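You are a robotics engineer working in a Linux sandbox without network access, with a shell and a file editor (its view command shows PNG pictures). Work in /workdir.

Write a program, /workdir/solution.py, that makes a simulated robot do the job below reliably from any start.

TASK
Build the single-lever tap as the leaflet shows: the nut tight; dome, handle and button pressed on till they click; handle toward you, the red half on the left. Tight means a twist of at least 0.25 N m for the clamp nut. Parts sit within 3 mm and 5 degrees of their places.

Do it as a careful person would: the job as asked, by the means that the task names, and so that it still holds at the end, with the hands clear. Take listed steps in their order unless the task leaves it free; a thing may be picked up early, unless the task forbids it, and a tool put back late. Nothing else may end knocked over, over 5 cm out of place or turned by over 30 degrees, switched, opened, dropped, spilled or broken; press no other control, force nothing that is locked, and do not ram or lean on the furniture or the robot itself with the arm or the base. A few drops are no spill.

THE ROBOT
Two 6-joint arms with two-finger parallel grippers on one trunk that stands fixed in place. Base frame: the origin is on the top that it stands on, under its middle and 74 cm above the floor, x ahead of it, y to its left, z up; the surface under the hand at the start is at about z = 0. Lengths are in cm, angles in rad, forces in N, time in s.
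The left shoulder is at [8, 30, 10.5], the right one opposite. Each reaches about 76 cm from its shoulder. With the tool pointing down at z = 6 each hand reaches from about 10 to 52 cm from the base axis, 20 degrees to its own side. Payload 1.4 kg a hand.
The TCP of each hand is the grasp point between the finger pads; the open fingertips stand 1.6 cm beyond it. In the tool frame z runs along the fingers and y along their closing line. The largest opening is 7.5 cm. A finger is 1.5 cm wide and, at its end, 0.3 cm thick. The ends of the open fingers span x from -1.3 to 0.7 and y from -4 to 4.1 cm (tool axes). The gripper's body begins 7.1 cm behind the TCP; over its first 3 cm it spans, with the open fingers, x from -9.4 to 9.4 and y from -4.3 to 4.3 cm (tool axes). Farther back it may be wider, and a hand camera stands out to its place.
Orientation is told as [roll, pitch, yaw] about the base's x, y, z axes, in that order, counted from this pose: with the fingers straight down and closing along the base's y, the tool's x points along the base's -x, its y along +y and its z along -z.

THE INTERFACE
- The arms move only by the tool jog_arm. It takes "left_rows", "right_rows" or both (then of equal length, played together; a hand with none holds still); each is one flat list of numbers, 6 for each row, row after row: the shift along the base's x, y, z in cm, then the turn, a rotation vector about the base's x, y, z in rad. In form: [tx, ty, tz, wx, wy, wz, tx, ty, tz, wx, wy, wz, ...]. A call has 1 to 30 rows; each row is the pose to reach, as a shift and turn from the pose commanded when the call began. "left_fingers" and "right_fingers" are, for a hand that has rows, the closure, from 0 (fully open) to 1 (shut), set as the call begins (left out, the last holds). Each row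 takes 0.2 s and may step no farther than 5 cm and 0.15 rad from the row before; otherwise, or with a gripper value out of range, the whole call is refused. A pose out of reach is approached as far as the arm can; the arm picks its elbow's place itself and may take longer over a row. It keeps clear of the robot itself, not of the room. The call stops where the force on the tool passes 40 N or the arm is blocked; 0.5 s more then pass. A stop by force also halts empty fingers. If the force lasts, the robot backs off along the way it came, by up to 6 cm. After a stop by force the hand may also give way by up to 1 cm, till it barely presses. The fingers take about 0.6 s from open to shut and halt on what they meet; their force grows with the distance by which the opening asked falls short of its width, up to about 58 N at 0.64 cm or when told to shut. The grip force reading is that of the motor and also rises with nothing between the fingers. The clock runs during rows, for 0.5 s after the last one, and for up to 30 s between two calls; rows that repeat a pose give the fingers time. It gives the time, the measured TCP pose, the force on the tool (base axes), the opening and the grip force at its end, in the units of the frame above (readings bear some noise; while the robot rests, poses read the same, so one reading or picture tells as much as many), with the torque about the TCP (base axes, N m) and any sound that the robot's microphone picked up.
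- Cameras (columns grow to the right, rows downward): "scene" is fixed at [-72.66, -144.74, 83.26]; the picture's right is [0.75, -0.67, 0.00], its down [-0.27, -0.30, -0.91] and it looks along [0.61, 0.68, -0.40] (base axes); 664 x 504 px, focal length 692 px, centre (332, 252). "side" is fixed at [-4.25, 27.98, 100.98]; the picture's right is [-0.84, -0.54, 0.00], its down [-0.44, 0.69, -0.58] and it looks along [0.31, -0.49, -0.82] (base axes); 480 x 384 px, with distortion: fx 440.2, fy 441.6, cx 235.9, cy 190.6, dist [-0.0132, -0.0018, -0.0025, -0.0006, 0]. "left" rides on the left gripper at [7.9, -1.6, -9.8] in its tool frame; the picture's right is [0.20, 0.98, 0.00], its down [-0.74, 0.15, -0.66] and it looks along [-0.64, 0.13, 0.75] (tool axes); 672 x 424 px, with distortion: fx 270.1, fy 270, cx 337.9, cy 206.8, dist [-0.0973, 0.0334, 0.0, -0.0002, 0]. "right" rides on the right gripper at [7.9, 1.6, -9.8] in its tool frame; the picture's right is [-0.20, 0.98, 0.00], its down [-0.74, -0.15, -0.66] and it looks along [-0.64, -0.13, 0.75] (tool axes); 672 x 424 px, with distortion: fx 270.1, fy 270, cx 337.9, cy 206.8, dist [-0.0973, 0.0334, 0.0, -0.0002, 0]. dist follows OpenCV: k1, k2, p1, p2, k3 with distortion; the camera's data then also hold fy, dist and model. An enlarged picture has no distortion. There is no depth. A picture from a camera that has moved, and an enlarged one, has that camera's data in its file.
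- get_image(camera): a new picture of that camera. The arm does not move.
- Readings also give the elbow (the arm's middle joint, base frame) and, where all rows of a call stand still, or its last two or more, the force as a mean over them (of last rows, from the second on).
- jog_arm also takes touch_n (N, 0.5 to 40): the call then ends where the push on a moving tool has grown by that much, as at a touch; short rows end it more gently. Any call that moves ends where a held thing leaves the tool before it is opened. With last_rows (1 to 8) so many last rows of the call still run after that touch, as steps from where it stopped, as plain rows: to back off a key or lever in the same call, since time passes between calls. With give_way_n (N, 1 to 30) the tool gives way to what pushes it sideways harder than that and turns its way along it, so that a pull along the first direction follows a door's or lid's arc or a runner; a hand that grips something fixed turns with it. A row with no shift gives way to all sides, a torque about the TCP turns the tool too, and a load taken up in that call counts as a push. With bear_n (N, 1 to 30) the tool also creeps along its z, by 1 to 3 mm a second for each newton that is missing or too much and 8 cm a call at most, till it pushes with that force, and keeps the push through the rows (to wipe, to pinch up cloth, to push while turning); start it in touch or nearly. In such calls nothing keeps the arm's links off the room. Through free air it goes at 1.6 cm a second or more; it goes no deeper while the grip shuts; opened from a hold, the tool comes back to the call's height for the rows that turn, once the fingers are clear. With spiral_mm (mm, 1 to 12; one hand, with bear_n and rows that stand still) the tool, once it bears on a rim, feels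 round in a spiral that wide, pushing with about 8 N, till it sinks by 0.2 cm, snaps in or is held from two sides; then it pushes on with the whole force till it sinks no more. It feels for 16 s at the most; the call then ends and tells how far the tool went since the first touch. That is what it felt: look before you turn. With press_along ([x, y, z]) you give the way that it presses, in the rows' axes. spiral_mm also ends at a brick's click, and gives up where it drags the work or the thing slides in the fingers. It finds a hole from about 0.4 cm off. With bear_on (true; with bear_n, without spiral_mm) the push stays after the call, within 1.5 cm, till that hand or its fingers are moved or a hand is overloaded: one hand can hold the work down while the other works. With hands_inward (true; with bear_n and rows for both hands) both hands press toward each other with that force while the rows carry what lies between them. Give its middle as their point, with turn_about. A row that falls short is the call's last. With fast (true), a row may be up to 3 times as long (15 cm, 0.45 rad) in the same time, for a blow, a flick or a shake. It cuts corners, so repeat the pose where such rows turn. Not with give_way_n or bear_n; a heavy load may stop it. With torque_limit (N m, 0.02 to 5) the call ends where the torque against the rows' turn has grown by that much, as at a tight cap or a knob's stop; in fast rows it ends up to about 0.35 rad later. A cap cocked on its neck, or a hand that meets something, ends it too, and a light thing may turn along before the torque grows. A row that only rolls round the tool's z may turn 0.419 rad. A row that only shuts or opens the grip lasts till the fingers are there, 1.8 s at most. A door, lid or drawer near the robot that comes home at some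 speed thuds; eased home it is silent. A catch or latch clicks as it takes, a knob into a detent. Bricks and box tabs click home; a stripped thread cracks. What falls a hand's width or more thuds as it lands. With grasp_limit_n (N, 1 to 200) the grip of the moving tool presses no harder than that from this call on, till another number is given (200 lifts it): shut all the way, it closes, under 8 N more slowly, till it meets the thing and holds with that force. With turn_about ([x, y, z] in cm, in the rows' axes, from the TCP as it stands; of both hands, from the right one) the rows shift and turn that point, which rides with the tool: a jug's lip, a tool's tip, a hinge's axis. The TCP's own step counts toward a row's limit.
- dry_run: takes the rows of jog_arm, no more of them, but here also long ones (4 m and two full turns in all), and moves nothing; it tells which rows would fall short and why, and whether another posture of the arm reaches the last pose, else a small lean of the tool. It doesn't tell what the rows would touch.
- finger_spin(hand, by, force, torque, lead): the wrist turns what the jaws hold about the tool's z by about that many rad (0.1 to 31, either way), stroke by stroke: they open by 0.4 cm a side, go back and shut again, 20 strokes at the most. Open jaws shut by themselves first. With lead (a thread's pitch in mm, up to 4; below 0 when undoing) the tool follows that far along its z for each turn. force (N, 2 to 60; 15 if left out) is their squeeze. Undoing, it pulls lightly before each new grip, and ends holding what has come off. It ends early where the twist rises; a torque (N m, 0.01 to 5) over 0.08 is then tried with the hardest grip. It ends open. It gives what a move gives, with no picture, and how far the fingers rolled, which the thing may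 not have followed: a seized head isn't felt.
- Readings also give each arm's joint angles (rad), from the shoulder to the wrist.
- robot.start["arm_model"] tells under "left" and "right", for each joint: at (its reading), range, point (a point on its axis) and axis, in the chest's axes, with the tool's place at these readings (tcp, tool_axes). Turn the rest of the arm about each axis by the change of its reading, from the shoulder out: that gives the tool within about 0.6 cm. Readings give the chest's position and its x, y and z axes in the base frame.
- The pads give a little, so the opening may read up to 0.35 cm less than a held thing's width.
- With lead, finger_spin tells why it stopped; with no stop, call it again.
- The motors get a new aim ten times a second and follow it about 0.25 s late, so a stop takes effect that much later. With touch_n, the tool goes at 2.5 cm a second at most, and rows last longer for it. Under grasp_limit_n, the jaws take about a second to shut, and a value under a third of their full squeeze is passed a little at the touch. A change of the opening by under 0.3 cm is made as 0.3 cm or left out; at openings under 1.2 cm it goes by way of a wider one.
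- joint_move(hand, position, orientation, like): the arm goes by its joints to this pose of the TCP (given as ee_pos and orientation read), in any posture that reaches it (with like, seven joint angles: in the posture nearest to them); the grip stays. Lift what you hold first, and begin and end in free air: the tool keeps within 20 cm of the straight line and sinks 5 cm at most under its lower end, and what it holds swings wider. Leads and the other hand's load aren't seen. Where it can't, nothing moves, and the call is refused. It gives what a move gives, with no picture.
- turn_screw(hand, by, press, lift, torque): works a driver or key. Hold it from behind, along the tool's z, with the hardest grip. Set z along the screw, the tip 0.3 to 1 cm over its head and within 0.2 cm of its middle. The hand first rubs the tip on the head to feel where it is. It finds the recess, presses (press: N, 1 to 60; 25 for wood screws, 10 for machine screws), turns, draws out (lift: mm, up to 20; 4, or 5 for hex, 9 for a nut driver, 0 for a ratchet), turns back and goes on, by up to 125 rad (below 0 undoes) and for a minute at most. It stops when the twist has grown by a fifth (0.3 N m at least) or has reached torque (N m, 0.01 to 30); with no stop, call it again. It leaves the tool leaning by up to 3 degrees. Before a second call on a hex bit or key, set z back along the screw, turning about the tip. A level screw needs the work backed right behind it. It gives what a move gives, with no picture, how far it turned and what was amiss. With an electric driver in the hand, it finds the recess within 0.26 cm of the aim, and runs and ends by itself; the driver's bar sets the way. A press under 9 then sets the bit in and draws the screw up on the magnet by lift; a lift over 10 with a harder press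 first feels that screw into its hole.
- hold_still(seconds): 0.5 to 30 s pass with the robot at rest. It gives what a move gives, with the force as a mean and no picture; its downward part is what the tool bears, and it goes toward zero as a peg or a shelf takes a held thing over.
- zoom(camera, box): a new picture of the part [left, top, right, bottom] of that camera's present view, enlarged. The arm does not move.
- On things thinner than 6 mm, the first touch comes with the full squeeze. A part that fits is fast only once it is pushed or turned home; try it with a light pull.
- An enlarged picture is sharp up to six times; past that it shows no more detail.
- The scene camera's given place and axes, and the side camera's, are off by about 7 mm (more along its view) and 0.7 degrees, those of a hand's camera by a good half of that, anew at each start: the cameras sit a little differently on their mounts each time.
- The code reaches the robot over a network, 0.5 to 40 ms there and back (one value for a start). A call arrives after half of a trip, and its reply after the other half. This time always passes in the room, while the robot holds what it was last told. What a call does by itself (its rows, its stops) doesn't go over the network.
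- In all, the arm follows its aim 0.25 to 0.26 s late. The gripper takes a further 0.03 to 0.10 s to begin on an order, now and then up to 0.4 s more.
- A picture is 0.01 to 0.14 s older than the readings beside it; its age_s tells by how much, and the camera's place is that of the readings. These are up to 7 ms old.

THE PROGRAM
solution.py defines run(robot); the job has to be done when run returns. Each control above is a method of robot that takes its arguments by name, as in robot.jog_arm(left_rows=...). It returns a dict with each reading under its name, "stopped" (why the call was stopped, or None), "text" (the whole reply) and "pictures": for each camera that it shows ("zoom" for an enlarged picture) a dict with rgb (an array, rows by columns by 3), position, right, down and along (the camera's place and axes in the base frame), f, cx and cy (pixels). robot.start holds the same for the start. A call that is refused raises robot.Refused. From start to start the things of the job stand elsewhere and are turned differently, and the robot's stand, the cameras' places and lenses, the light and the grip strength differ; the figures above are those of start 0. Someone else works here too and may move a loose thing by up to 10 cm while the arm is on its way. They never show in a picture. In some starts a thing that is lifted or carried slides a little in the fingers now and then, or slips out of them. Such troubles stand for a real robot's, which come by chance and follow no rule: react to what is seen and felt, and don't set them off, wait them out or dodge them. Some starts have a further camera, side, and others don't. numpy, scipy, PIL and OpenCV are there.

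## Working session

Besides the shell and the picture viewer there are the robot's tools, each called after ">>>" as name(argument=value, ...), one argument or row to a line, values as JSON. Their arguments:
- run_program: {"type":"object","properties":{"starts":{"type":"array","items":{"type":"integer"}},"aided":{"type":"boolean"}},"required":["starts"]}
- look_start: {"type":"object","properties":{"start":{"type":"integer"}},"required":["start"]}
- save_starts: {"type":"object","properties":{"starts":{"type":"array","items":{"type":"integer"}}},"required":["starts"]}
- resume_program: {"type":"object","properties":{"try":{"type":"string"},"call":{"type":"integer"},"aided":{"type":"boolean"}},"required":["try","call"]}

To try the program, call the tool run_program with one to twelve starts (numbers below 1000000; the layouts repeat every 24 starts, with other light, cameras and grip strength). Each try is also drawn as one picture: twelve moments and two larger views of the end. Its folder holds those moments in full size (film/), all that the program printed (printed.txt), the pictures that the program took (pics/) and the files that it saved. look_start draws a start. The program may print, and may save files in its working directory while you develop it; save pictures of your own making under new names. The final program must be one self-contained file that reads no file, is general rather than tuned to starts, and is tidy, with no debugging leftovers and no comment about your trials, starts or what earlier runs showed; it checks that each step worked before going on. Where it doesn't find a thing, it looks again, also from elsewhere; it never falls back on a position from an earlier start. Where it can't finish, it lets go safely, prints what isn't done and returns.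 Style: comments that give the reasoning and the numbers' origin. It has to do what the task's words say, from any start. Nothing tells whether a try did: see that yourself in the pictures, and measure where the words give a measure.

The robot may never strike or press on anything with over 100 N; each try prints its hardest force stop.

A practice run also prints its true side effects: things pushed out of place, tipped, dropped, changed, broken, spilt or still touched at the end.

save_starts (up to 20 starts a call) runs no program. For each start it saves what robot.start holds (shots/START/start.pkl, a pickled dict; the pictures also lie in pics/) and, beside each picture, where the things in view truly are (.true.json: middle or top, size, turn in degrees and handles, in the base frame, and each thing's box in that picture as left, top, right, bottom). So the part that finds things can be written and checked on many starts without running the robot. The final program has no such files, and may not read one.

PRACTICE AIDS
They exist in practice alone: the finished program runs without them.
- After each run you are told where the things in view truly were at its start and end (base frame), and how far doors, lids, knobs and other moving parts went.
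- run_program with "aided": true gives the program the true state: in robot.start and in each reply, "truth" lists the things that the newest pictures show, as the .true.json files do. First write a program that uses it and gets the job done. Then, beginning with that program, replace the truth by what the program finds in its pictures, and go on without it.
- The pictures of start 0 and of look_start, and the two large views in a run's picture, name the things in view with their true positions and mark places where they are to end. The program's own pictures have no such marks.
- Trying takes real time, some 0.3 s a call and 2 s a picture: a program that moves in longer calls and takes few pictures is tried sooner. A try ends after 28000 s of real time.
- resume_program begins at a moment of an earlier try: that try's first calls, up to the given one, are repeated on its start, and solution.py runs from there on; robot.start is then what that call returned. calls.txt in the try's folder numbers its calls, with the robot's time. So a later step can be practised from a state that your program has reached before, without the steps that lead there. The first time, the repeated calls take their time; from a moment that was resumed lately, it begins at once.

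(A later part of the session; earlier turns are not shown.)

```bash
cd /workdir; cat src/k_handle.py
```

```text
# ---------------------------------------------------------- taking and leaving
# A part on the tap has about 1 mm of play round the axis; its height and its turn are in question.
ON_TAP = spread((0.06, 0.06, 0.4), 0.025, 0.15)
# The fingers let go this much wider than the part.
LETTING_GO = 1.4


def middle_of(cell, thing):
    return apply(cell.pose_of(thing), shape_of(thing.kind).middle)


def go_to_view(cell, arm, thing, near, whim, used=()):
    """Moves to a posture close to the angles `near` from which the camera sees a thing well, if there is one,
    and from another side than from the places `used`.

    A loose thing is seen steeply and with all that lies round it, with the fingers 10 cm over the
    table. A part on the tap is seen closer and more from the side, which shows its height.
    """
    closest, slant = (20, 0.9) if thing in cell.stack else (26, 0.55)
    point = middle_of(cell, thing)
    bearing = math.atan2(*(point[:2] - arm.kin.base)[::-1])
    poses = []
    for turn, lean in itertools.product(np.arange(-6, 7) * 0.3, (-0.15, 0.1, 0.35, 0.6)):
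        T = tool_pose(point, bearing + turn, lean)
        poses += [shifted(T, point - apply(T @ arm.mount, (closest + farther) * unit((0, row, 1))))
                  for row in (-0.45, -0.2) for farther in (0, 4, 9, 15)]
    q, margin = arm.reach(np.array(poses))
    cameras = np.array(poses) @ arm.mount
    rays = cameras[:, :3, 3] - point
    sight_lines = point + unit(rays)[:, None] * np.array([4, 6, 8, 11, 14, 18])[:, None]
    # All of the thing should be in the picture's upper half, which is free of the fingers.
    C = carried(np.linalg.inv(cameras), part_balls(thing.kind, cell.pose_of(thing)))
    cut_off = ((np.abs(C[..., 1] / C[..., 2] + 0.3) > 0.38) | (np.abs(C[..., 0] / C[..., 2]) > 1.1)).mean(1)
    cost = (0.6 * np.linalg.norm(q - near, axis=1) + 0.1 * np.linalg.norm(rays, axis=1) + 6 * cut_off
            + 1.5 * np.abs(np.arccos(unit(rays)[:, 2]) - slant) + whim * cell.chance.random(len(q))
            + 2 * ramp(cell.space(but=thing).distance(sight_lines).min(1), 1.5, -0.5))
    if thing in cell.stack and thing.kind in LEVERED:
        # From a side, a turn would look like a droop.
        cost += 2.5 * np.abs(unit(rays) @ cell.pose_of(thing)[:3, 1])
    elif thing.kind == "handle" and not thing.sure:
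        # Only from a side does the lever's slope tell which way up it lies.
        cost += 4 * np.abs(unit(rays) @ thing.T[:3, 0])
    for eye in used:
        cost += 6 * ramp(unit(rays[:, :2]) @ unit((eye - point)[:2]), math.cos(0.9), 1)
    gaps = room(arm, q, hand_balls(FULL_OPENING), cell.space(arm))
    cost = np.where((margin > 0.05) & (gaps > 2), cost + 0.5 * np.maximum(4 - gaps, 0), np.inf)
    if cost.min() < np.inf:
        travel(arm, q[cost.argmin()], FULL_OPENING)
    return cost.min() < np.inf


def looks_brassy(view, T):
    """Whether the near side of a glide ring at T has the colour of the tap's body.

    The chrome under its seat has the same outline, but mirrors the brass. In enlarged pictures
    that has 0.5 to 0.8 times as much blue as green, and the white ring 0.9 to 1.
    """
    toward = unit(apply(inv(T), view.eye) * (1, 1, 0))
    points = [rot(a * UP) @ toward * r + 0.41 * UP for a in np.linspace(-0.5, 0.5, 11) for r in (2.35, 2.5)]
    _, green, blue = (view.sample(view.project(apply(T, points))) * view.gains).T
    return np.median(blue / (green + 1)) < 0.82


def inspect(cell, arm, thing, guesses=()):
    """Measures how a part sits on the tap, also trying `guesses` in the tap's axes; tells whether it shows."""
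    shape = shape_of(thing.kind)
    view = arm.look(middle_of(cell, thing), max(shape.radius + 1.5, 6 if guesses else 4.5))
    cell.measure_tap(arm, view, but=thing)
    tap, others = cell.tap_shapes(but=thing)
    poses = [cell.tap @ T for T in (cell.stack[thing], *guesses)]
    doubt, others = cell.doubt(arm, poses[0], ON_TAP, True), [(tap, cell.tap), *others]

    def turned(steps):
        return [cell.tap @ flat_pose(0, 0, 0, 0.03 * k) @ cell.stack[thing] for k in steps]
    fit = search(view, shape, poses + turned(range(-20, 21)) * (thing.kind in LEVERED), doubt, others, keep=4)
    if fit.score < 0.5 and thing.kind in LEVERED:
        # It may have been knocked round.
        fit = fit.or_better(search(view, shape, turned(range(21, 190)), doubt, others, keep=4))
    if fit.score < 0.5 or fit.count < 40 or thing.kind == "glide ring" and looks_brassy(view, fit.T):
        return False
    T = cell.learn(arm, view, fit, ON_TAP, True)
    cell.stack[thing] = inv(cell.tap) @ T
    return True


def grounded(cell, spout):
    """The spout's pose with its hub on what lies under it: the peg's board or the table.

    Off the peg it rests on its tube as well. A picture hardly tells how high that is, so it gets the
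    slope at which it just touches; a gap of 0.3 cm weighs as much as a change by 0.2 rad.
    """
    space, centre, pieces = cell.space(but=spout), apply(spout.T, (0, 0, 2.4)), pieces_of("spout", 24)
    hub, tube = Shape(pieces[0]).vertices, Shape(*pieces[1:]).surface_points(0.5)[0]
    ground = 1.2 * (space.distance(centre * (1, 1, 0) + 0.6 * UP) < 0)
    slopes = np.arange(-20, 21) * 0.02 if space.distance(centre) > 0 else np.zeros(1)
    poses = [nudged(spout.T, np.r_[0, 0, 0, slope * unit(np.cross(UP, spout.T[:3, 0]))]) for slope in slopes]
    poses = [shifted(T, (ground - apply(T, hub)[:, 2].min()) * UP) for T in poses]
    points = np.array([apply(T, tube) for T in poses])
    gaps = np.minimum(space.distance(points), points[..., 2]).min(1)
    return poses[np.argmin((gaps / 0.3) ** 2 + (slopes / 0.2) ** 2)]


def locate(cell, arm, thing, whole):
    """Finds a part's exact pose from where the hand is; gives by how many cm it was off, a turn
    counted as the way of a fingertip 4 cm out.

    Only a picture that holds the `whole` spout tells how it leans on its peg. From right over it
    a part may be hidden; the look from the side has to do then.
    """
    kind, middle = thing.kind, pose(p=shape_of(thing.kind).middle)
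    before = cell.pose_of(thing) @ middle
    if thing in cell.stack and not whole:
        # A tube or a lever is now too near the lens to be measured, and the part has just been.
        cell.measure_tap(arm, arm.look(before[:3, 3], shape_of(kind).radius + 3), but=thing)
    elif thing in cell.stack:
        if not inspect(cell, arm, thing):
            raise Setback(f"the {kind} doesn't show on the tap")
    else:
        T, shift = levelled(kind, thing.T), max(thing.blur / 2, 0.8)
        freedom = spread((shift, shift, 0.03), 0.004, 0.15)
        if kind == "spout" and cell.space(but=thing).clearance(part_balls(kind, T)) < 0.5:
            T = grounded(cell, thing)
            freedom = spread((shift, shift, 0.15), 0.08 if whole and rest_of(kind, T) == 0 else 0.02, 0.1)
        others, rest = [(shape_of(k, 24), A) for k, A in cell.standing(thing)], rest_of(kind, T)
        guesses = [T]
        if whole and thing.tumbled and kind in LIDS and rest < 2:
            guesses.append(T @ inv(RESTS[kind][rest]) @ RESTS[kind][1 - rest])
        fit = max((examine(cell, arm, kind, guess, others, freedom) for guess in guesses), key=lambda f: f.support)
        if fit.count < 60 and not whole:
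            return 0.0
        # Chrome that mirrors the table may show only a third of its edges; its colours then have to agree.
        needed = 0.55 if fit.surprise > 12 else 0.3 if Sight(fit.view).agreement(kind, fit.T) > 0.75 else 0.42
        if fit.score < needed or fit.count < 60:
            thing.quality = 0.0
            thing.refuted.append(thing.T[:3, 3])
            # If it merely lies another way up or a little aside, it shows best from here.
            scan(cell, arm)
            raise Setback(f"the {kind} isn't where it was")
        # A fit that is far from its guess tells of a moved part, not of the arm's errors.
        thing.T = cell.learn(arm, fit.view, fit, freedom) if fit.surprise < 30 else fit.T
        thing.quality, thing.blur, thing.rival = max(thing.quality, fit.score), blur(cell, arm, thing.T), fit.rival
    off = gap(cell.pose_of(thing) @ middle, before)
    return max(norm(off[:3]), 4 * norm(off[3:]))


def look_over(cell, arm, thing, near, whim):
    """Looks at a part and its neighbours from a safe height; tells whether it lay where it was thought to."""
    park(cell.other(arm))
    if thing.kind == "handle" and thing not in cell.stack and (thing.tumbled or rest_of(thing.kind, thing.T) > 0):
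        # From afar it looks much the same either way up, so the near look searches for it anew.
        thing.quality = Thing.FOUND
    used = []
    while len(used) < 3 and go_to_view(cell, arm, thing, near, whim, used):
        before = middle_of(cell, thing)
        used.append(scan(cell, arm).eye)
        if norm(middle_of(cell, thing) - before) > 4:
            return False
        locate(cell, arm, thing, whole=True)
        if not thing.rival:
            break
    return True


def grip(cell, plan):
    """Takes a last look from over the part and shuts the fingers on it; False if it has moved."""
    arm, thing = plan.arm, plan.thing
    park(cell.other(arm))
    travel(arm, over(arm, cell.pose_of(thing) @ plan.grasp, HOVER), plan.opening)
    for _ in range(3):
        arm.steady(over(arm, cell.pose_of(thing) @ plan.grasp, HOVER))
        arm.take_up_load()
        off = locate(cell, arm, thing, whole=False)
        if off > 1.5:
            return False
        if off < 0.4:
            break
    T = cell.pose_of(thing) @ plan.grasp
    arm.settle(over(arm, T, 3), 0.15)
    for attempt in range(3):
        off = arm.steady(T)
        # Friction holds a stretched arm up by 0.4 cm at the most, and a fingertip may brush the table.
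        if off[2] > (0.5 if attempt else 0.9):
            arm.line(over(arm, T, HOVER))
            raise Setback(f"the fingers met something on their way to the {thing.kind}")
        if norm(off[:3]) < 0.15:
            break
        arm.take_up_load()
    arm.set_opening(0)
    # The pads give by up to 0.35 cm.
    if not plan.width - 0.5 < arm.opening < plan.width + 0.15:
        arm.set_opening(plan.opening)
        arm.line(over(arm, T, HOVER))
        raise Setback(f"the fingers didn't shut on the {thing.kind}")
    arm.held, arm.held_width, arm.held_score = thing, arm.opening, 1.0
    thing.quality, thing.rival, thing.tumbled = 1.0, False, False
    T = inv(arm.true_pose()) @ cell.pose_of(thing)
    # The fingers draw the part to their middle.
    arm.in_hand = arm.as_gripped = shifted(T, (0, -apply(T, plan.grasp[:3, 3])[1], 0))
    cell.stack.pop(thing, None)
    return True


def take(cell, planner, whim):
    """Grips a part as `planner` tells, planning anew after each look; gives the plan that it followed."""
    looked = set()
    for _ in range(9):
        plan = planner()
        arm, thing = plan.arm, plan.thing
        # A plan counts as failed till it has got through.
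        thing.failures.append(plan)
        if (arm, thing) not in looked:
            near = arm.angles(cell.pose_of(thing) @ plan.grasp) if plan.cost < math.inf else arm.read_angles()
            if look_over(cell, arm, thing, near, whim):
                looked.add((arm, thing))
        elif plan.cost == math.inf:
            raise Setback(f"no hand can get at the {thing.kind}")
        elif grip(cell, plan):
            thing.failures.clear()
            return plan
        else:
            looked.clear()
        thing.failures.pop()
    raise Setback(f"the {thing.kind} doesn't stay in its place")


def look_in_hand(cell, arm):
    shape = shape_of(arm.held.kind)
    cell.measure_held(arm, arm.look(apply(arm.held_pose, shape.middle), shape.radius + 1.5))


def lift(cell, arm):
    """Raises the held part. It may slide in the fingers, so it is its own rise that counts."""
    spout = arm.held.kind == "spout"
    arm.set_load(SPOUT_WEIGHT * spout)
    # The spout has to come off its peg.
    goal = arm.held_pose[2, 3] + HOVER + 1.5 * spout
    for _ in range(3):
        if goal - arm.held_pose[2, 3] > 0.8:
            arm.steady(over(arm, arm.true_pose(), goal - arm.held_pose[2, 3]))
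            arm.take_up_load()
            look_in_hand(cell, arm)


def let_go(cell, arm, on_tap=None):
    """Opens the hand and draws it up. The part is left on the table, or at the pose `on_tap`."""
    arm.set_load(0.0)
    thing, tool = arm.held, arm.true_pose()
    arm.set_opening(arm.held_width + LETTING_GO + 0.15)
    arm.held, rise = None, HOVER
    if on_tap is None:
        thing.T, thing.blur = levelled(thing.kind, tool @ arm.in_hand), 2.0
        thing.tumbled = tilt_of(tool @ arm.in_hand) > 0.3
    else:
        cell.stack[thing] = on_tap
        if norm(tool[:2, 3] - cell.tap[:2, 3]) < 4:
            rise = max(stack_top(cell) + 1.5 + TIP - tool[2, 3], 3)
    if abs(tool[2, 1]) > 0.2:
        # One finger is partly under the part, so the hand first draws back along the fingers.
        tool = tool @ pose(p=(0, 0, -2))
        arm.line(tool)
    arm.line(shifted(tool, rise * UP))


def choose_place(cell, arm):
    """The pose in which to let go of the held part: as level as may be, where it has the easiest way on."""
    thing = arm.held
    step = next(step for step in cell.steps if step.kind == thing.kind and step.thing not in cell.stack)
    detour, (poses, tipping) = Detour(cell, thing, step), releases(thing.kind)
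    onward = np.where(detour.free, np.minimum(detour.lying, 50), np.inf)
    onward += (0.3 + step.whim) * cell.chance.random(onward.shape)
    balls, space = hand_balls(arm.held_width + 1), planning_space(cell, arm, thing)
    least, best, place = tipping + onward.min(1)[:, None], math.inf, None
    for rest, k in zip(*np.unravel_index(least.argsort(None), least.shape)):
        if least[rest, k] < best - 0.5:
            tools = detour.places @ poses[rest, k] @ inv(arm.in_hand)
            cost = pose_cost(arm, [tools, over(arm, tools, HOVER)], balls, space) + tipping[rest, k] + onward[rest]
            if cost.min() < best:
                best, place = cost.min(), detour.places[cost.argmin()] @ poses[rest, k]
    if place is None:
        raise Setback(f"no place to put the {thing.kind} down")
    return place


def put_down(cell, arm):
    T = choose_place(cell, arm)
    travel(arm, shifted(T @ inv(arm.in_hand), HOVER * UP))
    look_in_hand(cell, arm)
    arm.settle(shifted(T @ inv(arm.in_hand), 2.5 * UP), 0.2)
    # The table is where the hand stays behind its command.
    for height in np.arange(0.8, -1.8, -0.5):
        if arm.steady(shifted(T @ inv(arm.in_hand), height * UP))[2] > 0.3:
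            break
    let_go(cell, arm)
```

```bash
cd /workdir; sed -n 319,350p runs/046_start4122/out.txt | cut -c1-300; sed -n 205,225p runs/046_start4122/calls.txt | cut -c1-400; python - <<'E'
import json,glob
print(sorted(glob.glob('runs/046_start4122/*'))[:12])
E
```

```text
[204 348s] ===== advance glide ring
[204 348s] plan glide ring left cost 5.1 final lean 0.91 open 7.3 at [71.57  8.76] target [ 0.    0.    8.14 -1.83]
[204 348s] plan glide ring left cost 5.1 final lean 0.91 open 7.3 at [71.57  8.76] target [ 0.    0.    8.14 -1.83]
[206 360s] view glide ring left [60.62 11.54  9.1 ] lean 0.57
[207 360s] SCAN left [ 0.34  0.92  0.68  0.93  1.6  -0.  ] missing [] o114
[208 360s]    fit glide ring score 0.88 n 532 surprise 1 [-0.   -0.02 -0.09  0.09  0.02 -0.09] LOCATE o115
[208 360s] located glide ring off 0.02 [71.54  8.67  1.59]
[208 360s]    TRUE glide ring [71.5, 8.9, 1.8] yaw -81.0 tilt 0 [1.6, 2.0]
[208 360s]    TRUE glide ring [44.5, -7.0, 3.1] yaw -55.0 tilt 0 [2.9, 3.3]
[208 360s] plan glide ring left cost 5.4 final lean 0.91 open 7.3 at [71.54  8.67] target [ 0.    0.    8.14 -1.83]
[208 360s] GRIP glide ring left cost 5.4 final lean 0.91 open 7.3 at [71.54  8.67] target [ 0.    0.    8.14 -1.83]
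[210 366s]   steady [-0.29  0.33 -0.6  -0.01  1.11  0.18]
[211 366s]    fit glide ring score 0.77 n 542 surprise 1 [ 0.09  0.09  0.07 -0.07 -0.12  1.02] LOCATE o116
[211 366s] located glide ring off 0.11 [71.62  8.76  1.61]
[211 366s]    TRUE glide ring [71.5, 8.9, 1.8] yaw -81.0 tilt 0 [1.6, 2.0]
[211 366s]    TRUE glide ring [44.5, -7.0, 3.1] yaw -55.0 tilt 0 [2.9, 3.3]
[212 369s]   steady [-0.16 -0.09 -0.22  0.07  0.33 -0.13]
[213 371s]   steady [ 0.15 -0.04  0.3  -0.01 -0.37  0.11]
[214 374s]   steady [ 0.03  0.04  0.07  0.05  0.05 -0.12]
[215 377s]   steady [-0.04  0.13  0.03  0.06  0.19  0.13]
[218 382s] SETBACK the fingers didn't shut on the glide ring
[218 382s] plan glide ring left cost 10.3 final lean 0.95 open 7.3 at [71.62  8.76] target [ 0.    0.    8.14 -1.83]
[218 382s] plan glide ring left cost 10.5 final lean 0.91 open 7.3 at [71.62  8.76] target [ 0.    0.    8.14 -1.83]
[219 386s] view glide ring left [59.2  15.98 10.87] lean 0.59
[220 386s] SCAN left [ 0.23  0.78  0.87  0.91  1.37 -0.35] missing ['glide ring'] o117
[221 386s]    fit glide ring score 0.22 n 526 surprise 2 [-1.    0.56 -0.06  0.04  0.15 -0.64] LOCATE o118
[222 386s] SCAN left [ 0.23  0.78  0.87  0.91  1.37 -0.35] missing ['glide ring'] o119
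[222 386s] SETBACK the glide ring isn't where it was
[222 386s] SURVEY ['glide ring']
[224 392s] SCAN left [ 0.   -0.29  1.88  1.49  1.56 -0.  ] missing ['glide ring'] o120
[226 395s] SCAN left [ 0.01 -0.43  1.78  1.47  1.57  0.  ] missing ['glide ring'] o121
[228 397s] SCAN left [-0.3  -0.43  1.78  1.47  1.57 -0.  ] missing ['glide ring'] o122
205 353.9 s jog_arm
206 359.7 s jog_arm
207 359.7 s get_image
208 360.6 s zoom
209 363.0 s jog_arm
210 365.5 s jog_arm
211 365.5 s zoom
212 368.6 s jog_arm
213 371.1 s jog_arm
214 373.6 s jog_arm
215 376.9 s jog_arm
216 378.6 s jog_arm
217 380.3 s jog_arm
218 382.1 s jog_arm
219 386.3 s jog_arm
220 386.3 s get_image
221 387.2 s zoom
222 387.4 s get_image
223 392.2 s jog_arm
224 392.2 s get_image
225 394.6 s jog_arm
['runs/046_start4122/calls.txt', 'runs/046_start4122/ck_p1.pkl', 'runs/046_start4122/ck_p2.pkl', 'runs/046_start4122/ck_p3.pkl', 'runs/046_start4122/ck_p4.pkl', 'runs/046_start4122/film', 'runs/046_start4122/film.png', 'runs/046_start4122/o001_004_tap.jpg', 'runs/046_start4122/o002_005_pegboard.jpg', 'runs/046_start4122/o003_006_pegboard.jpg', 'runs/046_start4122/o004_007_ribbedboard.jpg', 'runs/046_start4122/o005_008_ribbedboard.jpg']
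```

```bash
cd /workdir; cat src/h_plan.py
```

```text
# ------------------------------------------------------------ choosing grasps
class Part:
    """How a kind of part is held and how it goes on.

    width: across the grip. lows: heights over its underside for the fingertips' lowest corner.
    top: upper end of the gripped wall. entry: height of its underside over the table where the
    close fit begins. keyed: whether its turn matters. click: the push (N) at which it snaps home.
    """

    def __init__(self, width, lows, top, entry, keyed=False, click=0):
        self.width, self.lows, self.top, self.entry, self.keyed, self.click = width, lows, top, entry, keyed, click


PARTS = {
    "base ring": Part(5.8, (0.15,), 1.04, BODY_TOP),
    "glide ring": Part(5.5, (-0.3, 0.02), 0.36, BODY_TOP),
    "spout": Part(5.5, (2.0,), 4.7, BODY_TOP, keyed=True),
    "cartridge": Part(3.48, (2.62,), 3.4, BODY_TOP, keyed=True),
    "nut": Part(4.8, (0.7,), 2.55, 11.4),
    "dome": Part(5.5, (1.0,), 2.9, 11.9, click=25),
    "handle": Part(4.5, (0.35,), 1.7, 14.0, keyed=True, click=20),
    "button": Part(2.0, (0.15,), 0.9, 15.2, keyed=True, click=8),
}


class Step:
    """A part's kind, the height of its underside when it is home, and the height to which it is led.

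    A part that is screwed or clicks is `secured` once that has been felt or heard. The `whim` grows
    with each setback, and adds so much chance to the costs that other ways get tried.
    """

    def __init__(self, kind, seat, halt):
        self.kind, self.seat, self.halt, self.part = kind, seat, halt, PARTS[kind]
        self.thing, self.secured, self.whim = None, kind != "nut" and not self.part.click, 0.0

    def home(self, yaw=0.0):
        """The part's pose on the tap. The spout hangs in its play by the weight of its tube."""
        droop = pose(rot([0, 0.031, 0]), (-0.07, 0, 0)) if self.kind == "spout" else np.eye(4)
        return flat_pose(0, 0, self.seat, yaw) @ droop


# The leaflet's order. The rings slide the last bit by themselves, where the palm would meet the
# body's top or the fingertips the part below. The nut stops at its thread, the last three at their catches.
STEPS = [("base ring", 1.8, 3.0), ("glide ring", 2.9, 3.25), ("spout", 3.35, 3.3), ("glide ring", 8.14, 8.5),
         ("cartridge", 8.0, 8.0), ("nut", 9.2, 9.65), ("dome", 8.62, 8.8), ("handle", 12.7, 12.85),
         ("button", 14.7, 14.8)]
# With this lean the wrist's centre is right over the fingertips: a push then hardly bends the wrist.
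BEST_LEAN = 0.24
LEANS = (-0.3, -0.15, 0.0, 0.12, BEST_LEAN, 0.36, 0.48, 0.6, 0.72, 0.82, 0.91, 0.95)
HOVER = 5.0
# The fingers come this much wider than the part; the second figure is for where things stand close.
SPARES = (1.8, 0.9)
# With a ring any lower than this, the palm comes near the body's top.
LOWEST = 3.4
# What it costs to put a part down and take it anew, on the scale of pose_cost.
REGRASP = 2.0


def pad_grasp(point, R, depth):
    """The tool pose that puts the pads, `depth` behind the fingertips, on a point."""
    return pose(R, np.array(point) - R @ [0.05, 0, TIP - depth])


class Grasps:
    """The ways to hold a kind of part: tool poses in its axes, widths and costs.

    Those of one `style` differ only by a turn about the part's axis. Those of style -1 serve only
    to move the part about: to fetch it out of a corner, to stand it up or to swivel it.
    """

    def __init__(self, kind):
        part, rows, around = PARTS[kind], [], np.arange(24) * math.pi / 12
        for style, (low, lean) in enumerate(itertools.product(part.lows, LEANS)):
            depth = min(0.7, (part.top - low) / 2)
            # A fingertip is 1.06 cm wide, so its lower corner hangs by half of that times the lean.
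            height = low + depth * math.cos(lean) + 0.53 * abs(math.sin(lean))
            if height < part.top + 0.25:
                cost = (2.5 + 0.4 * part.click) * (lean - BEST_LEAN) ** 2 + 1.5 * (low != part.lows[0])
                # With more lean, neither the button's top nor the tap's board shows, and these tell its turn.
                cost += 3 * (kind == "button" and lean > 0.6)
                rows += [(pad_grasp((0, 0, height), tool_pose(UP, a, lean)[:3, :3], depth), part.width, style, cost)
                         for a in around]
        if len(SOLIDS[kind]) > 1:
            free = Space(SOLIDS[kind][1:]).clearance(carried(np.array([r[0] for r in rows]), hand_balls(part.width)))
            rows = [row for row, clear in zip(rows, free) if clear > 0.3]
        if kind not in ("spout", "glide ring"):
            # From all round, for when it has fallen over.
            for lean, a in itertools.product(np.arange(-16, 16) * math.pi / 16, around):
                point = (0, 0, part.top / 2 + math.copysign(0.22, math.cos(lean)))
                rows.append((pad_grasp(point, tool_pose(UP, a, lean)[:3, :3], min(0.5, 0.3 * part.top)),
                             part.width, -1, 0.6))
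        if kind.endswith("ring"):
            # By the wall, which takes the least room. A flat finger in the bore adds 0.2 cm to its width.
            wall, depth = part.width / 2 - 1.95, 0.3 * part.top
            for side, lean, a in itertools.product((1, -1), (0, BEST_LEAN, 0.48), around):
                point = rot(a * UP) @ (0, side * (part.width - wall) / 2, 0.15 + depth + 0.53 * math.sin(lean))
                rows.append((pad_grasp(point, tool_pose(UP, a, lean)[:3, :3], depth), wall, -1, 0.4))
        if kind == "spout":
            # Across the tube: from above, aslant, and from a side for when it lies.
            # The farther from the centre of weight, the worse.
            ways = [(0, lean) for lean in (0, 0.3, 0.6, 0.9, 1.2)] + [
                (side * about, lean) for side in (1, -1) for about in (0.6, 0.8, 1.0, 1.3, 1.57, 1.85, 2.15, 2.45)
                for lean in (-0.3, 0, 0.3, 0.6, 0.85)]
            for x, heading, (about, lean) in itertools.product((6.0, 7.5, 9.0, 11.0, 13.0), (0, math.pi), ways):
                R = TUBE_AXES @ rot([about, 0, 0]) @ tool_pose(UP, heading, lean)[:3, :3]
                point = (x, 0, 2.25 + 0.49 * (x - 3.81))
                rows.append((pad_grasp(point, R, 0.6 - 0.3 * abs(lean) * (about != 0)), 2.1, -1, 0.4 * (x - 5)))
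        if kind == "handle":
            # Across the lever: its width, or its thickness for when it lies on a side.
            for x, heading, lean, side in itertools.product((4.2, 6.5), (0, math.pi), LEANS[::2], (0, 1, -1)):
                R = rot([side * math.pi / 2, 0, 0]) @ tool_pose(UP, heading, lean)[:3, :3]
                rows.append((LEVER @ pad_grasp((x, 0, 0), R, 0.5), 0.69 if side else 1.75, -1, 0.4 * (x - 3)))
        own = Space(SOLIDS[kind])
        rows = [row for row in rows
                if row[2] >= 0 or own.clearance(carried(row[0], hand_balls(row[1] + SPARES[1]))) > 0.25]
        self.G, self.width, self.style, self.cost = (np.array(column) for column in zip(*rows))


grasps_of = functools.cache(Grasps)


def over(arm, T, height):
    """Tool poses (..., 4, 4) raised by a height. Far out, the arm can rise only on an arc round its shoulder."""
    out, T = (T[..., :3, 3] - np.append(arm.kin.base, 0)) * (1, 1, 0), T.copy()
    T[..., :3, 3] += height * (UP - 0.25 * unit(out) * (np.linalg.norm(out, axis=-1, keepdims=True) > 62))
    return T


def pose_cost(arm, way, balls, space):
    """How hard it is for the tool to pass the poses along the first axis of `way`; inf if it can't."""
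    way = np.asarray(way)
    cost, ok = np.full(way.shape[1:-2], np.inf), way[0, ..., 2, 2] < -0.4
    q, margin = arm.reach(way[:, ok])
    # The tremor and the wind-up for a push need about 0.04 rad of each joint's range.
    cost[ok] = np.where(margin > 0.04, 0.1 / np.maximum(margin, 0.04) + 0.12 * q[..., 5] ** 2, np.inf).max(0)
    q, ok = q[:, np.isfinite(cost[ok])], np.isfinite(cost)
    # The balls hold about 0.2 cm of spare; to use that up is the last resort.
    gaps = np.min([room(arm, angles, balls, space) for angles in q], 0) if ok.any() else 0
    cost[ok] += np.where(gaps > -0.2, 0.25 / np.maximum(gaps, 0.18) + 25 * np.maximum(0.18 - gaps, 0), np.inf)
    return cost


def taking_costs(arm, kind, T, space, spare, heights=(0, 1.5, HOVER), thin=1):
    """For part poses (..., 4, 4) and each grasp the cost of going there, the fingers wider by `spare`."""
    grasps = grasps_of(kind)
    cost = np.empty(T.shape[:-2] + grasps.cost.shape)
    for width in set(grasps.width):
        these = grasps.width == width
        tool = T[..., None, :, :] @ grasps.G[these]
        cost[..., these] = pose_cost(arm, [over(arm, tool, height) for height in heights],
                                     hand_balls(min(width + spare, FULL_OPENING))[::thin], space)
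    return cost


def stack_top(cell, but=None):
    return max([BODY_TOP] + [T[2, 3] + shape_of(thing.kind).vertices[:, 2].max()
                             for thing, T in cell.stack.items() if thing.kind != "spout" and thing is not but])


def planning_space(cell, arm, but=None):
    return cell.space(arm, but, parked(cell.other(arm)))


class Plan:
    """The cheapest transfer of a thing, given for each arm and grasp the costs of taking it and of going on.

    With `targets`, poses in the tap's axes, the plan ends on the tap; without, on the table.
    """

    def __init__(self, cell, thing, taking, onward, targets=None):
        grasps, T, total = grasps_of(thing.kind), cell.pose_of(thing), taking + onward
        spare, a, number = np.unravel_index(total.argmin(), total.shape)
        self.thing, self.arm, self.cost = thing, cell.arms[a], total.min()
        if self.cost == math.inf:
            # The nearer hand may yet find a way by a closer look.
            self.arm = min(cell.arms, key=lambda arm: norm(arm.kin.base - T[:2, 3]))
        self.grasp, self.width = grasps.G[number], grasps.width[number]
        self.target = None if targets is None else targets[a, number]
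        self.opening = min(self.width + SPARES[spare], FULL_OPENING)


def reaching_costs(cell, thing, whim):
    """The cost of taking a thing, for each of the SPARES, arms and grasps.

    The fingers have to get round it, and must meet nothing else as they shut: a push on a rib would
    turn its board. An arm that has failed at it is shunned, most of all with a like grasp.
    """
    T = cell.pose_of(thing)
    wide = [[taking_costs(arm, thing.kind, T, planning_space(cell, arm), spare) for arm in cell.arms]
            for spare in SPARES]
    shut = [taking_costs(arm, thing.kind, T, planning_space(cell, arm, thing), 0, (0,)) for arm in cell.arms]
    cost = np.maximum(wide, shut) + np.reshape((0, 0.8), (2, 1, 1))
    for plan in thing.failures:
        unlike = np.linalg.norm((grasps_of(thing.kind).G - plan.grasp)[:, :3] * (1, 1, 1, 0.1), axis=(1, 2))
        cost[:, cell.arms.index(plan.arm)] += 1 + 2 * np.exp(-(unlike / 0.5) ** 2)
    return cost + whim * cell.chance.random(cost.shape[1:])


def turning_room(thing):
    """The nut needs room to be turned; 0.8 rad each way gives strokes of a quarter turn at least."""
    return (0, -0.8, 0.8) if thing.kind == "nut" else (0,)


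def pushing_cost(cell, arm, step):
    """Beyond 42 cm the arm is so soft that the wind-up for a hard push may count as a blockage."""
    return step.part.click * max(norm(cell.tap[:2, 3] - arm.kin.base) - 42, 0) / 100


def fitting_costs(cell, thing, step):
    """For each arm and grasp the cost of fitting the part with it, and the part's pose on the tap then."""
    grasps, balls = grasps_of(thing.kind), hand_balls(step.part.width + 0.8)
    G, style = grasps.G, grasps.style
    way = [cell.tap @ flat_pose(0, 0, z, turn) @ G for turn in turning_room(thing)
           for z in (max(LOWEST, step.seat), stack_top(cell, thing) + 1.5)]
    cost = np.array([pose_cost(arm, way, balls, planning_space(cell, arm, thing)) + pushing_cost(cell, arm, step)
                     for arm in cell.arms]) + np.where(style >= 0, grasps.cost, np.inf)
    best = np.tile(np.arange(len(G)), (2, 1))
    for s in () if step.part.keyed else set(style):
        # A round part goes on with whatever turn suits the arm best.
        best[:, style == s] = np.where(style == s, cost, np.inf).argmin(1)[:, None]
    return np.take_along_axis(cost, best, 1), pose(p=(0, 0, step.seat)) @ G[best] @ np.linalg.inv(G)


@functools.cache
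def releases(kind):
    """For each rest in SET_DOWN the poses over a spot from which a part settles in it, the level one
    first, and their costs.

    The hand leans by 0.8 rad at most, so a part may have to be let go tipped, or a little over the
    table. One that is upside down gets no farther than onto its side, and has to be taken once more.
    """
    middle, poses, costs = shape_of(kind, 24).middle, [], []
    sizes = (0.1, 0.2, 0.35, 0.5, 0.7, 1.35, 1.57, 1.8, 2.7)
    tips = [(0, 0)] + list(itertools.product(sizes, np.arange(24) * math.pi / 12))
    for rest, (size, a), drop in itertools.product(SET_DOWN[kind], tips, (0, 0.4, 0.8)):
        T = resting(kind, rot([size * math.cos(a), size * math.sin(a), 0]) @ rest[:3, :3])
        poses.append(shifted(T, drop * UP - apply(T, middle) * (1, 1, 0)))
        costs.append(4 * size + 2 * drop + 3 * abs(apply(poses[-1] - rest, middle)[2]) + 10 * (size > 1))
    return np.reshape(poses, (len(SET_DOWN[kind]), -1, 4, 4)), np.reshape(costs, (len(SET_DOWN[kind]), -1))


@functools.cache
def tipping_costs(kind):
    """For each rest in SET_DOWN and each grasp the cost of the best release that keeps the hand over the table."""
    grasps = grasps_of(kind)
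    hands = np.array([carried(G, hand_balls(width + 1)) for G, width in zip(grasps.G, grasps.width)])
    return np.array([np.min([np.where((apply(T, hands[..., :3])[..., 2] - hands[..., 3]).min(1) > 0.1, cost, np.inf)
                             for T, cost in zip(*of_rest)], 0) for of_rest in zip(*releases(kind))])


def free_places(cell, thing):
    """Eight free spots between the things, where there surely is table, each with twelve turns."""
    bases = np.array([arm.kin.base for arm in cell.arms])
    hull = cv2.convexHull(np.float32([*bases, *(T[:2, 3] for _, T in cell.standing())]))
    spots = np.array([(x, y, 0.5) for x in range(0, 70, 2) for y in range(-70, 71, 2)
                      if cv2.pointPolygonTest(hull, (x, y), True) > -2])
    reach = np.linalg.norm(spots[:, None, :2] - bases, axis=2)
    # Wide gaps are best, and about 38 cm from an arm's foot, or from both; close to the robot is worst.
    worth = np.minimum(cell.space(but=thing).distance(spots) - shape_of(thing.kind, 24).radius, 6)
    worth -= 0.3 * np.abs(reach - 38).min(1) + 0.08 * np.maximum(reach.max(1) - 45, 0)
    worth -= np.maximum(24 - reach.min(1), 0) + np.maximum(20 - spots[:, 0], 0) * (np.abs(spots[:, 1]) < 30)
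    places = []
    for _ in range(8):
        spot = spots[worth.argmax()]
        worth[np.linalg.norm(spots - spot, axis=1) < 7] = -np.inf
        places += [flat_pose(*spot[:2], 0, turn) for turn in np.arange(12) * math.pi / 6]
    return np.array(places)


class Detour:
    """The ways of a part onto the tap by the table, with up to three new grips.

    `lying` is the cost of the rest of the way for each rest in SET_DOWN and each of the `places`,
    `holding` that for each arm and grasp with which the part is first brought to one of them.
    """

    def __init__(self, cell, thing, step):
        kind, grasps = thing.kind, grasps_of(thing.kind)
        self.places, space = free_places(cell, thing), cell.space(but=thing)
        poses = self.places @ releases(kind)[0][:, :1]
        self.free = np.array([space.clearance(carried(T, part_balls(kind, np.eye(4)))) > 1.5 for T in poses])
        # At a free spot every third ball of the hand tells enough; the part itself is in no grasp's way.
        there = np.array([[taking_costs(arm, kind, T, planning_space(cell, arm, thing), SPARES[1], (0, HOVER), 3)
                           for T in poses] for arm in cell.arms]) + np.where(self.free, 0, np.inf)[..., None]
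        direct, self.holding = fitting_costs(cell, thing, step)[0], np.inf
        for _ in range(3):
            self.lying = (there + np.minimum(direct, self.holding)[:, None, None]).min((0, 3))
            level = there + self.lying[..., None]
            # For a tipped release the arm's reach is only supposed, so it counts as one more grip.
            tipped = level.min((2, 3))[..., None] + tipping_costs(kind) + REGRASP
            self.holding = (np.minimum(level.min(2), tipped).min(1) + REGRASP
                            + np.where(grasps.style < 0, grasps.cost, grasps.cost / 3))


def under_spout(cell, thing):
    """Whether a loose part would meet the spout as it is lifted."""
    spout = next(other for other in cell.things if other.kind == "spout")
    if thing is spout or spout.T is None:
        return False
    way = np.concatenate([part_balls(thing.kind, shifted(thing.T, rise * UP)) for rise in (1.5, 3, HOVER)])
    return Space(solids_at("spout", cell.pose_of(spout))).clearance(way) < 0


def plan_fitting(cell, thing, step):
    """The way of a loose part onto the tap: straight, or first to where it can be taken better."""
    taking = reaching_costs(cell, thing, step.whim) + 5 * under_spout(cell, thing)
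    direct, targets = fitting_costs(cell, thing, step)
    plans = [Plan(cell, thing, taking, direct, targets)]
    if plans[0].cost > taking.min() + direct.min() + REGRASP + 1:
        plans.append(Plan(cell, thing, taking, Detour(cell, thing, step).holding))
    return min(plans, key=lambda plan: plan.cost)


def plan_on_tap(cell, step, target, swivel):
    """A grasp for a part that is on the tap, to swivel it or else to push it on to the target."""
    thing, grasps = step.thing, grasps_of(step.kind)
    lowest = shifted(target, max(LOWEST - target[2, 3], 0) * UP)
    way = np.array([cell.tap @ flat_pose(0, 0, 0, turn) @ blend(cell.stack[thing], lowest, share)
                    for share in (0.5, 1) for turn in turning_room(thing)])
    onward = np.array([taking_costs(arm, step.kind, way, planning_space(cell, arm, thing), SPARES[1]).max(0)
                       + pushing_cost(cell, arm, step) for arm in cell.arms])
    onward += np.where(grasps.style < 0, 0 if swivel else np.inf, grasps.cost)
    return Plan(cell, thing, reaching_costs(cell, thing, step.whim), onward,
                np.broadcast_to(target, onward.shape + (4, 4)))
```

```bash
cd /workdir; cat src/f_arm.py
```

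```text
# -------------------------------------------------------------------- the arms
class Setback(Exception):
    """A step went wrong in a way that a fresh look and another try may mend."""


# The motors act as springs (N m a radian): their readings against the force, on pressing the table.
STIFFNESS = np.array([80.0, 80.0, 80.0, 10.0, 10.0, 10.0])
# A tremor of about twice each joint's friction (rad) lets the joints come to rest on their aim.
TREMOR = np.array([0.011, 0.012, 0.012, 0.02, 0.014, 0.016])
FULL_OPENING = 7.5
# Only the spout is heavy enough to bend the arm much: its weight (N) and centre, by the joints' wind-up.
SPOUT_WEIGHT, SPOUT_CENTRE = 4.0, (5.4, 0, 4.2)


class Calibration:
    """A Kalman filter for how far each hand truly lies from its readings, and for the tap's place.

    For each arm: 6 joint offsets, 4 sags under its own weight, a lasting error of the camera's
    mount (6), an error that holds only near the present posture (6), and a shift (3) and a tilt (2)
    of the whole arm. Their means and deviations come from pictures of things at known places.
    """
    SIZE = 27
    LOCAL = np.array([0.07] * 3 + [0.004] * 3)

    def __init__(self):
        mean = np.r_[np.zeros(6), 1e-3, 1e-3, 6e-3, 9e-3, np.zeros(16), -0.017]
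        deviation = np.r_[0.008, 0.008, 0.012, 0.05, 0.03, 0.04, 5e-4, 1e-3, 4e-3, 3e-3,
                          [0.06] * 3, [0.005] * 3, self.LOCAL, [0.15] * 3, 0.004, 0.005]
        self.x = np.r_[mean, mean, 0, 0, 0]
        self.P = np.diag(np.r_[deviation, deviation, 1, 1, 1] ** 2)

    def tap_pose(self, x=None):
        px, py, yaw = (self.x if x is None else x)[-3:]
        return flat_pose(px, py, 0, yaw)

    def set_tap(self, arm, T):
        """Enters the tap where an arm sees it, so that its place shares that arm's errors."""
        share = -self.sensitivity(arm, T, False)[[0, 1, 5], :-3]
        self.x[-3:] = T[0, 3], T[1, 3], yaw_of(T)
        self.P[-3:, :-3] = share @ self.P[:-3, :-3]
        self.P[:-3, -3:] = self.P[-3:, :-3].T
        self.P[-3:, -3:] = self.P[-3:, :-3] @ share.T + np.diag([0.3, 0.3, 0.02]) ** 2

    def fade(self, arm, moved):
        """The local error is forgotten as the joints move on; any move may take up some play."""
        keep, part = 0.85 * math.exp(-moved / 0.4), slice(arm.offset + 16, arm.offset + 22)
        self.x[part] *= keep
        self.P[part] *= keep
        self.P[:, part] *= keep
        self.P[part, part] += np.diag(self.LOCAL ** 2) * (1 - keep ** 2)

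    def sensitivity(self, arm, T, on_tap):
        """How the pose that a thing at T seems to have changes with each number of the filter."""
        q, J = arm.read_angles(), np.zeros((6, len(self.x)))
        now, in_tap = arm.true_pose(q), inv(self.tap_pose()) @ T
        for k in [*range(arm.offset, arm.offset + self.SIZE), *((-3, -2, -1) if on_tap else ())]:
            x = self.x.copy()
            x[k] += 1e-6
            J[:, k] = gap(now @ inv(arm.true_pose(q, x)) @ (self.tap_pose(x) @ in_tap if on_tap else T), T) / 1e-6
        return J

    def update(self, J, S, seen, covariance):
        """Takes in a fit that began with covariance S, moved by `seen` and ended with `covariance`."""
        gain = self.P @ J.T @ np.linalg.inv(S)
        self.x += gain @ seen
        self.P -= gain @ (S - covariance) @ gain.T
        self.P = (self.P + self.P.T) / 2


class Arm:
    """One arm. Its methods take and give true poses; the calibration turns them into commands."""

    def __init__(self, cell, name):
        self.cell, self.name, start = cell, name, cell.robot.start
        self.side = 1 if name == "left" else -1
        self.offset = Calibration.SIZE * (name == "right")
        self.kin = Kinematics(start["arm_model"][name], np.array(start["chest position"]))
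        # Here the readings give the tool's place rightly, however wrongly they give its turn.
        self.home_place = np.append(self.kin.base + (33.8, 0), 11.7)
        self.home = self.kin.inverse(tool_pose(self.home_place))[0]
        self.home_torques = self.kin.weight_torques(self.home)
        self.lens, self.gains = start["pictures"][name], np.ones(3, np.float32)
        self.held, self.held_width, self.held_score, self.load = None, 0.0, 0.0, 0.0
        self.in_hand = self.as_gripped = np.eye(4)
        self.take_up_load()
        # The camera's place in tool axes as described; fit_mount corrects it.
        s = self.side
        axes = np.array([[0.203 * s, 0.979, 0], [-0.738, 0.153 * s, -0.657], [-0.643, 0.133 * s, 0.754]])
        self.mount = pose(Rotation.from_matrix(axes.T).as_matrix(), (7.9, -1.63 * s, -9.77))

    # ---- readings
    def reading(self, key):
        return self.cell.readings[f"{self.name}_{key}"]

    def read_pose(self):
        return pose(Rotation.from_euler("xyz", self.reading("orientation")).as_matrix() @ TOOL_DOWN,
                    self.reading("ee_pos"))

    def read_angles(self):
        return self.kin.inverse(self.read_pose())[0]

    @property
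    def opening(self):
        return self.reading("opening")

    @property
    def held_pose(self):
        return self.true_pose() @ self.in_hand

    def load_torques(self, q):
        """What the load asks of each joint at the angles (..., 6)."""
        T = self.kin.forward(q[..., None, :] + 1e-5 * np.eye(7, 6))
        energy = self.load / 100 * T[..., 2, :] @ self.in_hand @ (*SPOUT_CENTRE, 1)
        return (energy[..., 6:] - energy[..., :6]) / 1e-5

    def command(self, q):
        """The pose to be sent for joint angles (..., 6): it winds the joints up to bear the load."""
        limits = self.kin.limits + (0.005, -0.005)
        return self.kin.forward(np.clip(q - self.load_torques(q) / STIFFNESS, *limits.T))

    def errors(self, q=None, x=None):
        """The error of the whole arm in base axes, the joints' offsets at the angles q or else at home,
        and the error left in tool axes."""
        x = (self.cell.calibration.x if x is None else x)[self.offset:self.offset + Calibration.SIZE]
        sags, tilt = np.r_[0, x[6:10], 0], rot([*x[25:], 0])
        offsets = x[:6] + sags * self.home_torques
        whole = pose(tilt, self.home_place + x[22:25] - tilt @ self.kin.forward(self.home + offsets)[:3, 3])
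        if q is not None:
            offsets = x[:6] + sags * (self.kin.weight_torques(q) + (self.load and self.load_torques(q)))
        return whole, offsets, nudged(np.eye(4), x[10:16] + x[16:22])

    def true_pose(self, q=None, x=None):
        q = self.read_angles() if q is None else q
        whole, offsets, rest = self.errors(q, x)
        return whole @ self.kin.forward(q + offsets) @ rest

    def chain(self, q):
        """Kinematics.chain for joint readings (..., 6), true to a few mm."""
        whole, offsets, _ = self.errors()
        T, points = self.kin.chain(q + offsets)
        return whole @ T, apply(whole, points)

    def reach(self, T):
        """The reverse of `chain`: joint readings for poses (..., 4, 4), and their least distance from a limit."""
        whole, offsets, _ = self.errors()
        return self.kin.inverse(inv(whole) @ T, offsets)

    def angles(self, T, force=0.0):
        """The joint command that brings the tool truly to T, and presses straight down there."""
        whole, offsets, rest = self.errors(self.reach(T)[0])
        q = self.kin.inverse(inv(whole) @ T @ inv(rest), offsets)[0]
        if force:
            # The push acts along the axis of the held part, or else through the tool point.
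            lever = np.zeros(3) if self.held is None else T[:3, :3] @ self.in_hand[:3, 3] / 100
            J = self.kin.jacobian(q)
            q = q + (J[:3].T @ (-force * UP) / 100 + J[3:].T @ np.cross(lever, -force * UP)) / STIFFNESS
        return q

    # ---- moves
    def run(self, commands, opening=None):
        """Plays joint commands as rows; tells whether it got through them, for a row that is out of
        reach ends a call. Any stop, by force or for a lost part, is a setback."""
        poses, before = [self.sent], self.read_angles()
        for T in self.command(np.array(commands)):
            last, d = poses[-1], gap(T, poses[-1])
            count = math.ceil(max(norm(d[:3]) / 4.8, norm(d[3:]) / 0.14, 1e-9))
            poses += [nudged(last, d * k / count) for k in range(1, count + 1)]
        poses, through = poses[1:], True
        fingers = {} if opening is None else {f"{self.name}_fingers": float(np.clip(1 - opening / FULL_OPENING, 0, 1))}
        while poses and through:
            now, poses = poses[:30], poses[30:]
            rows = np.concatenate([gap(T, self.sent) for T in now]).tolist()
            reply = self.cell.call("jog_arm", **{f"{self.name}_rows": rows}, **fingers)
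            through = not reply["stopped"] and "out of reach" not in reply["text"]
            self.aim, self.sent = commands[-1], now[-1]
        if not through:
            self.take_up_load()
        self.cell.calibration.fade(self, norm(self.read_angles() - before))
        if reply["stopped"]:
            raise Setback(reply["stopped"])
        return through

    def tremble(self, commands, strength, fading):
        """Plays joint commands with a tremor that fades over the last rows. Its offsets swap their
        sign each row, and are so combined that the tool point hardly moves."""
        signs = np.array(list(itertools.product((1, -1), repeat=6))) * TREMOR
        quiet = signs[np.linalg.norm(signs @ self.kin.jacobian(commands[-1])[:3].T, axis=1).argmin()]
        left = np.arange(len(commands))[::-1]
        self.run(commands + np.outer(strength * np.minimum(left / fading, 1) * (-1) ** left, quiet))

    def line_commands(self, T, speed):
        start = self.true_pose(self.aim)
        d = gap(T, start)
        # 0.2 s a row; a turn counts as the way of a point 15 cm off.
        count = math.ceil(max(norm(d[:3]), 15 * norm(d[3:])) / (0.2 * speed) + 0.5)
        return [self.angles(nudged(start, d * t)) for t in eased(count)]

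    def line(self, T, speed=5.0):
        self.tremble(self.line_commands(T, speed), 0.7, 2)

    def steady(self, T, speed=4.0):
        """Goes straight to T and comes to rest there in spite of friction; gives how far it is off."""
        commands = self.line_commands(T, speed)
        self.tremble(commands + commands[-1:] * 9, 1.0, 9)
        return gap(self.true_pose(), T)

    def take_up_load(self):
        """In free air, what a tremor leaves of the way is sag: from now on the commands make up for it."""
        self.aim = self.read_angles()
        self.sent = self.command(self.aim)

    def settle(self, T, tolerance):
        for attempt in range(3):
            off = self.steady(T)
            if norm(off[:3]) < tolerance and norm(off[3:]) < tolerance / 10:
                return
            if attempt and norm(off[:3]) > 1.0:
                raise Setback("the hand doesn't get to its place")
            self.take_up_load()

    def set_opening(self, opening):
        self.run([self.aim] * 4, opening)

    def set_load(self, load):
        """Takes a weight onto the arm, or leaves it to what the part stands on."""
        if load != self.load:
            self.load = load
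            self.run([self.aim] * 2)

    # ---- pictures
    def look(self, at=None, radius=None):
        """A picture of the hand's camera: all of it, or enlarged round a ball at `at`."""
        T = self.true_pose()
        if at is None:
            picture = self.cell.call("get_image", camera=self.name)["pictures"][self.name]
        else:
            box = zoom_box(self.lens, apply(inv(T @ self.mount), at), radius)
            picture = self.cell.call("zoom", camera=self.name, box=box)["pictures"]["zoom"]
        view = View(picture, T @ self.mount)
        view.gains = self.gains
        other = self.cell.other(self)
        # Of the arm itself only the hand and the foot can get into the picture.
        rods = MAST + arm_rods(other, other.read_angles()) + arm_rods(self, self.read_angles())[:1]
        robot = Shape(*(rod(a, b, r + 1) for a, b, r in rods),
                      *(moved(piece, other.true_pose()) for piece in hand_pieces(other.opening, 1)))
        view.blockers = [(Shape(*hand_pieces(self.opening, 0.12)), inv(self.mount)), (robot, inv(view.T))]
        return view

    def fit_mount(self, picture):
        """Finds the camera's place and its colour cast from the fingers that it sees; gives the fit's score."""
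        view = View(picture, self.mount)
        fingers = Shape(*(finger(self.opening, side, count=6) for side in (1, -1)))
        fingers.creased[:] = False
        best = Fit(np.eye(4))
        for depth in (0, -0.4, 0.4, -0.8, 0.8):
            T = best_slide(view, fingers, pose(p=depth * self.mount[:3, 2]), 20).T
            fit = refine([view], fingers, T, spread(0.35, 0.004), (6, 4, 3, 2, 2), prior=np.eye(4))
            best = max(best, fit, key=lambda f: f.score)
        # The fingers are grey; to a camera without a cast they show 2 % more green than red or blue.
        grey = np.median(view.sample(view.project(fingers.surface_points(0.4)[0])), axis=0)
        self.gains = np.float32((0.98, 1, 0.98)) * grey[1] / grey
        if best.score > 0.6:
            self.mount = inv(best.T) @ self.mount
        return best.score


def eased(count):
    """Shares of a way for `count` rows, with a gentle start and end."""
    pace = np.minimum(np.minimum(np.arange(1, count + 1), np.arange(count, 0, -1)) / 2.5, 1)
    return np.cumsum(pace) / pace.sum()


def zoom_box(lens, C, radius):
    """The part of a camera's picture that holds a ball at C (camera axes); six times is its limit."""
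    height, width = lens["rgb"].shape[:2]
    x = C[:2] / max(C[2], 1.0)
    k1, k2 = (0, 0) if lens.get("dist") is None else lens["dist"][:2]
    r2 = min(x @ x, 1.5)
    uv = np.array([lens["cx"], lens["cy"]]) + lens["f"] * x * (1 + k1 * r2 + k2 * r2 * r2)
    half = np.clip(lens["f"] * radius / max(C[2], 1.0), height / 12, height / 2 - 1) * np.array([width / height, 1])
    uv = np.clip(uv, half, (width, height) - half)
    return np.r_[uv - half, uv + half].tolist()
```

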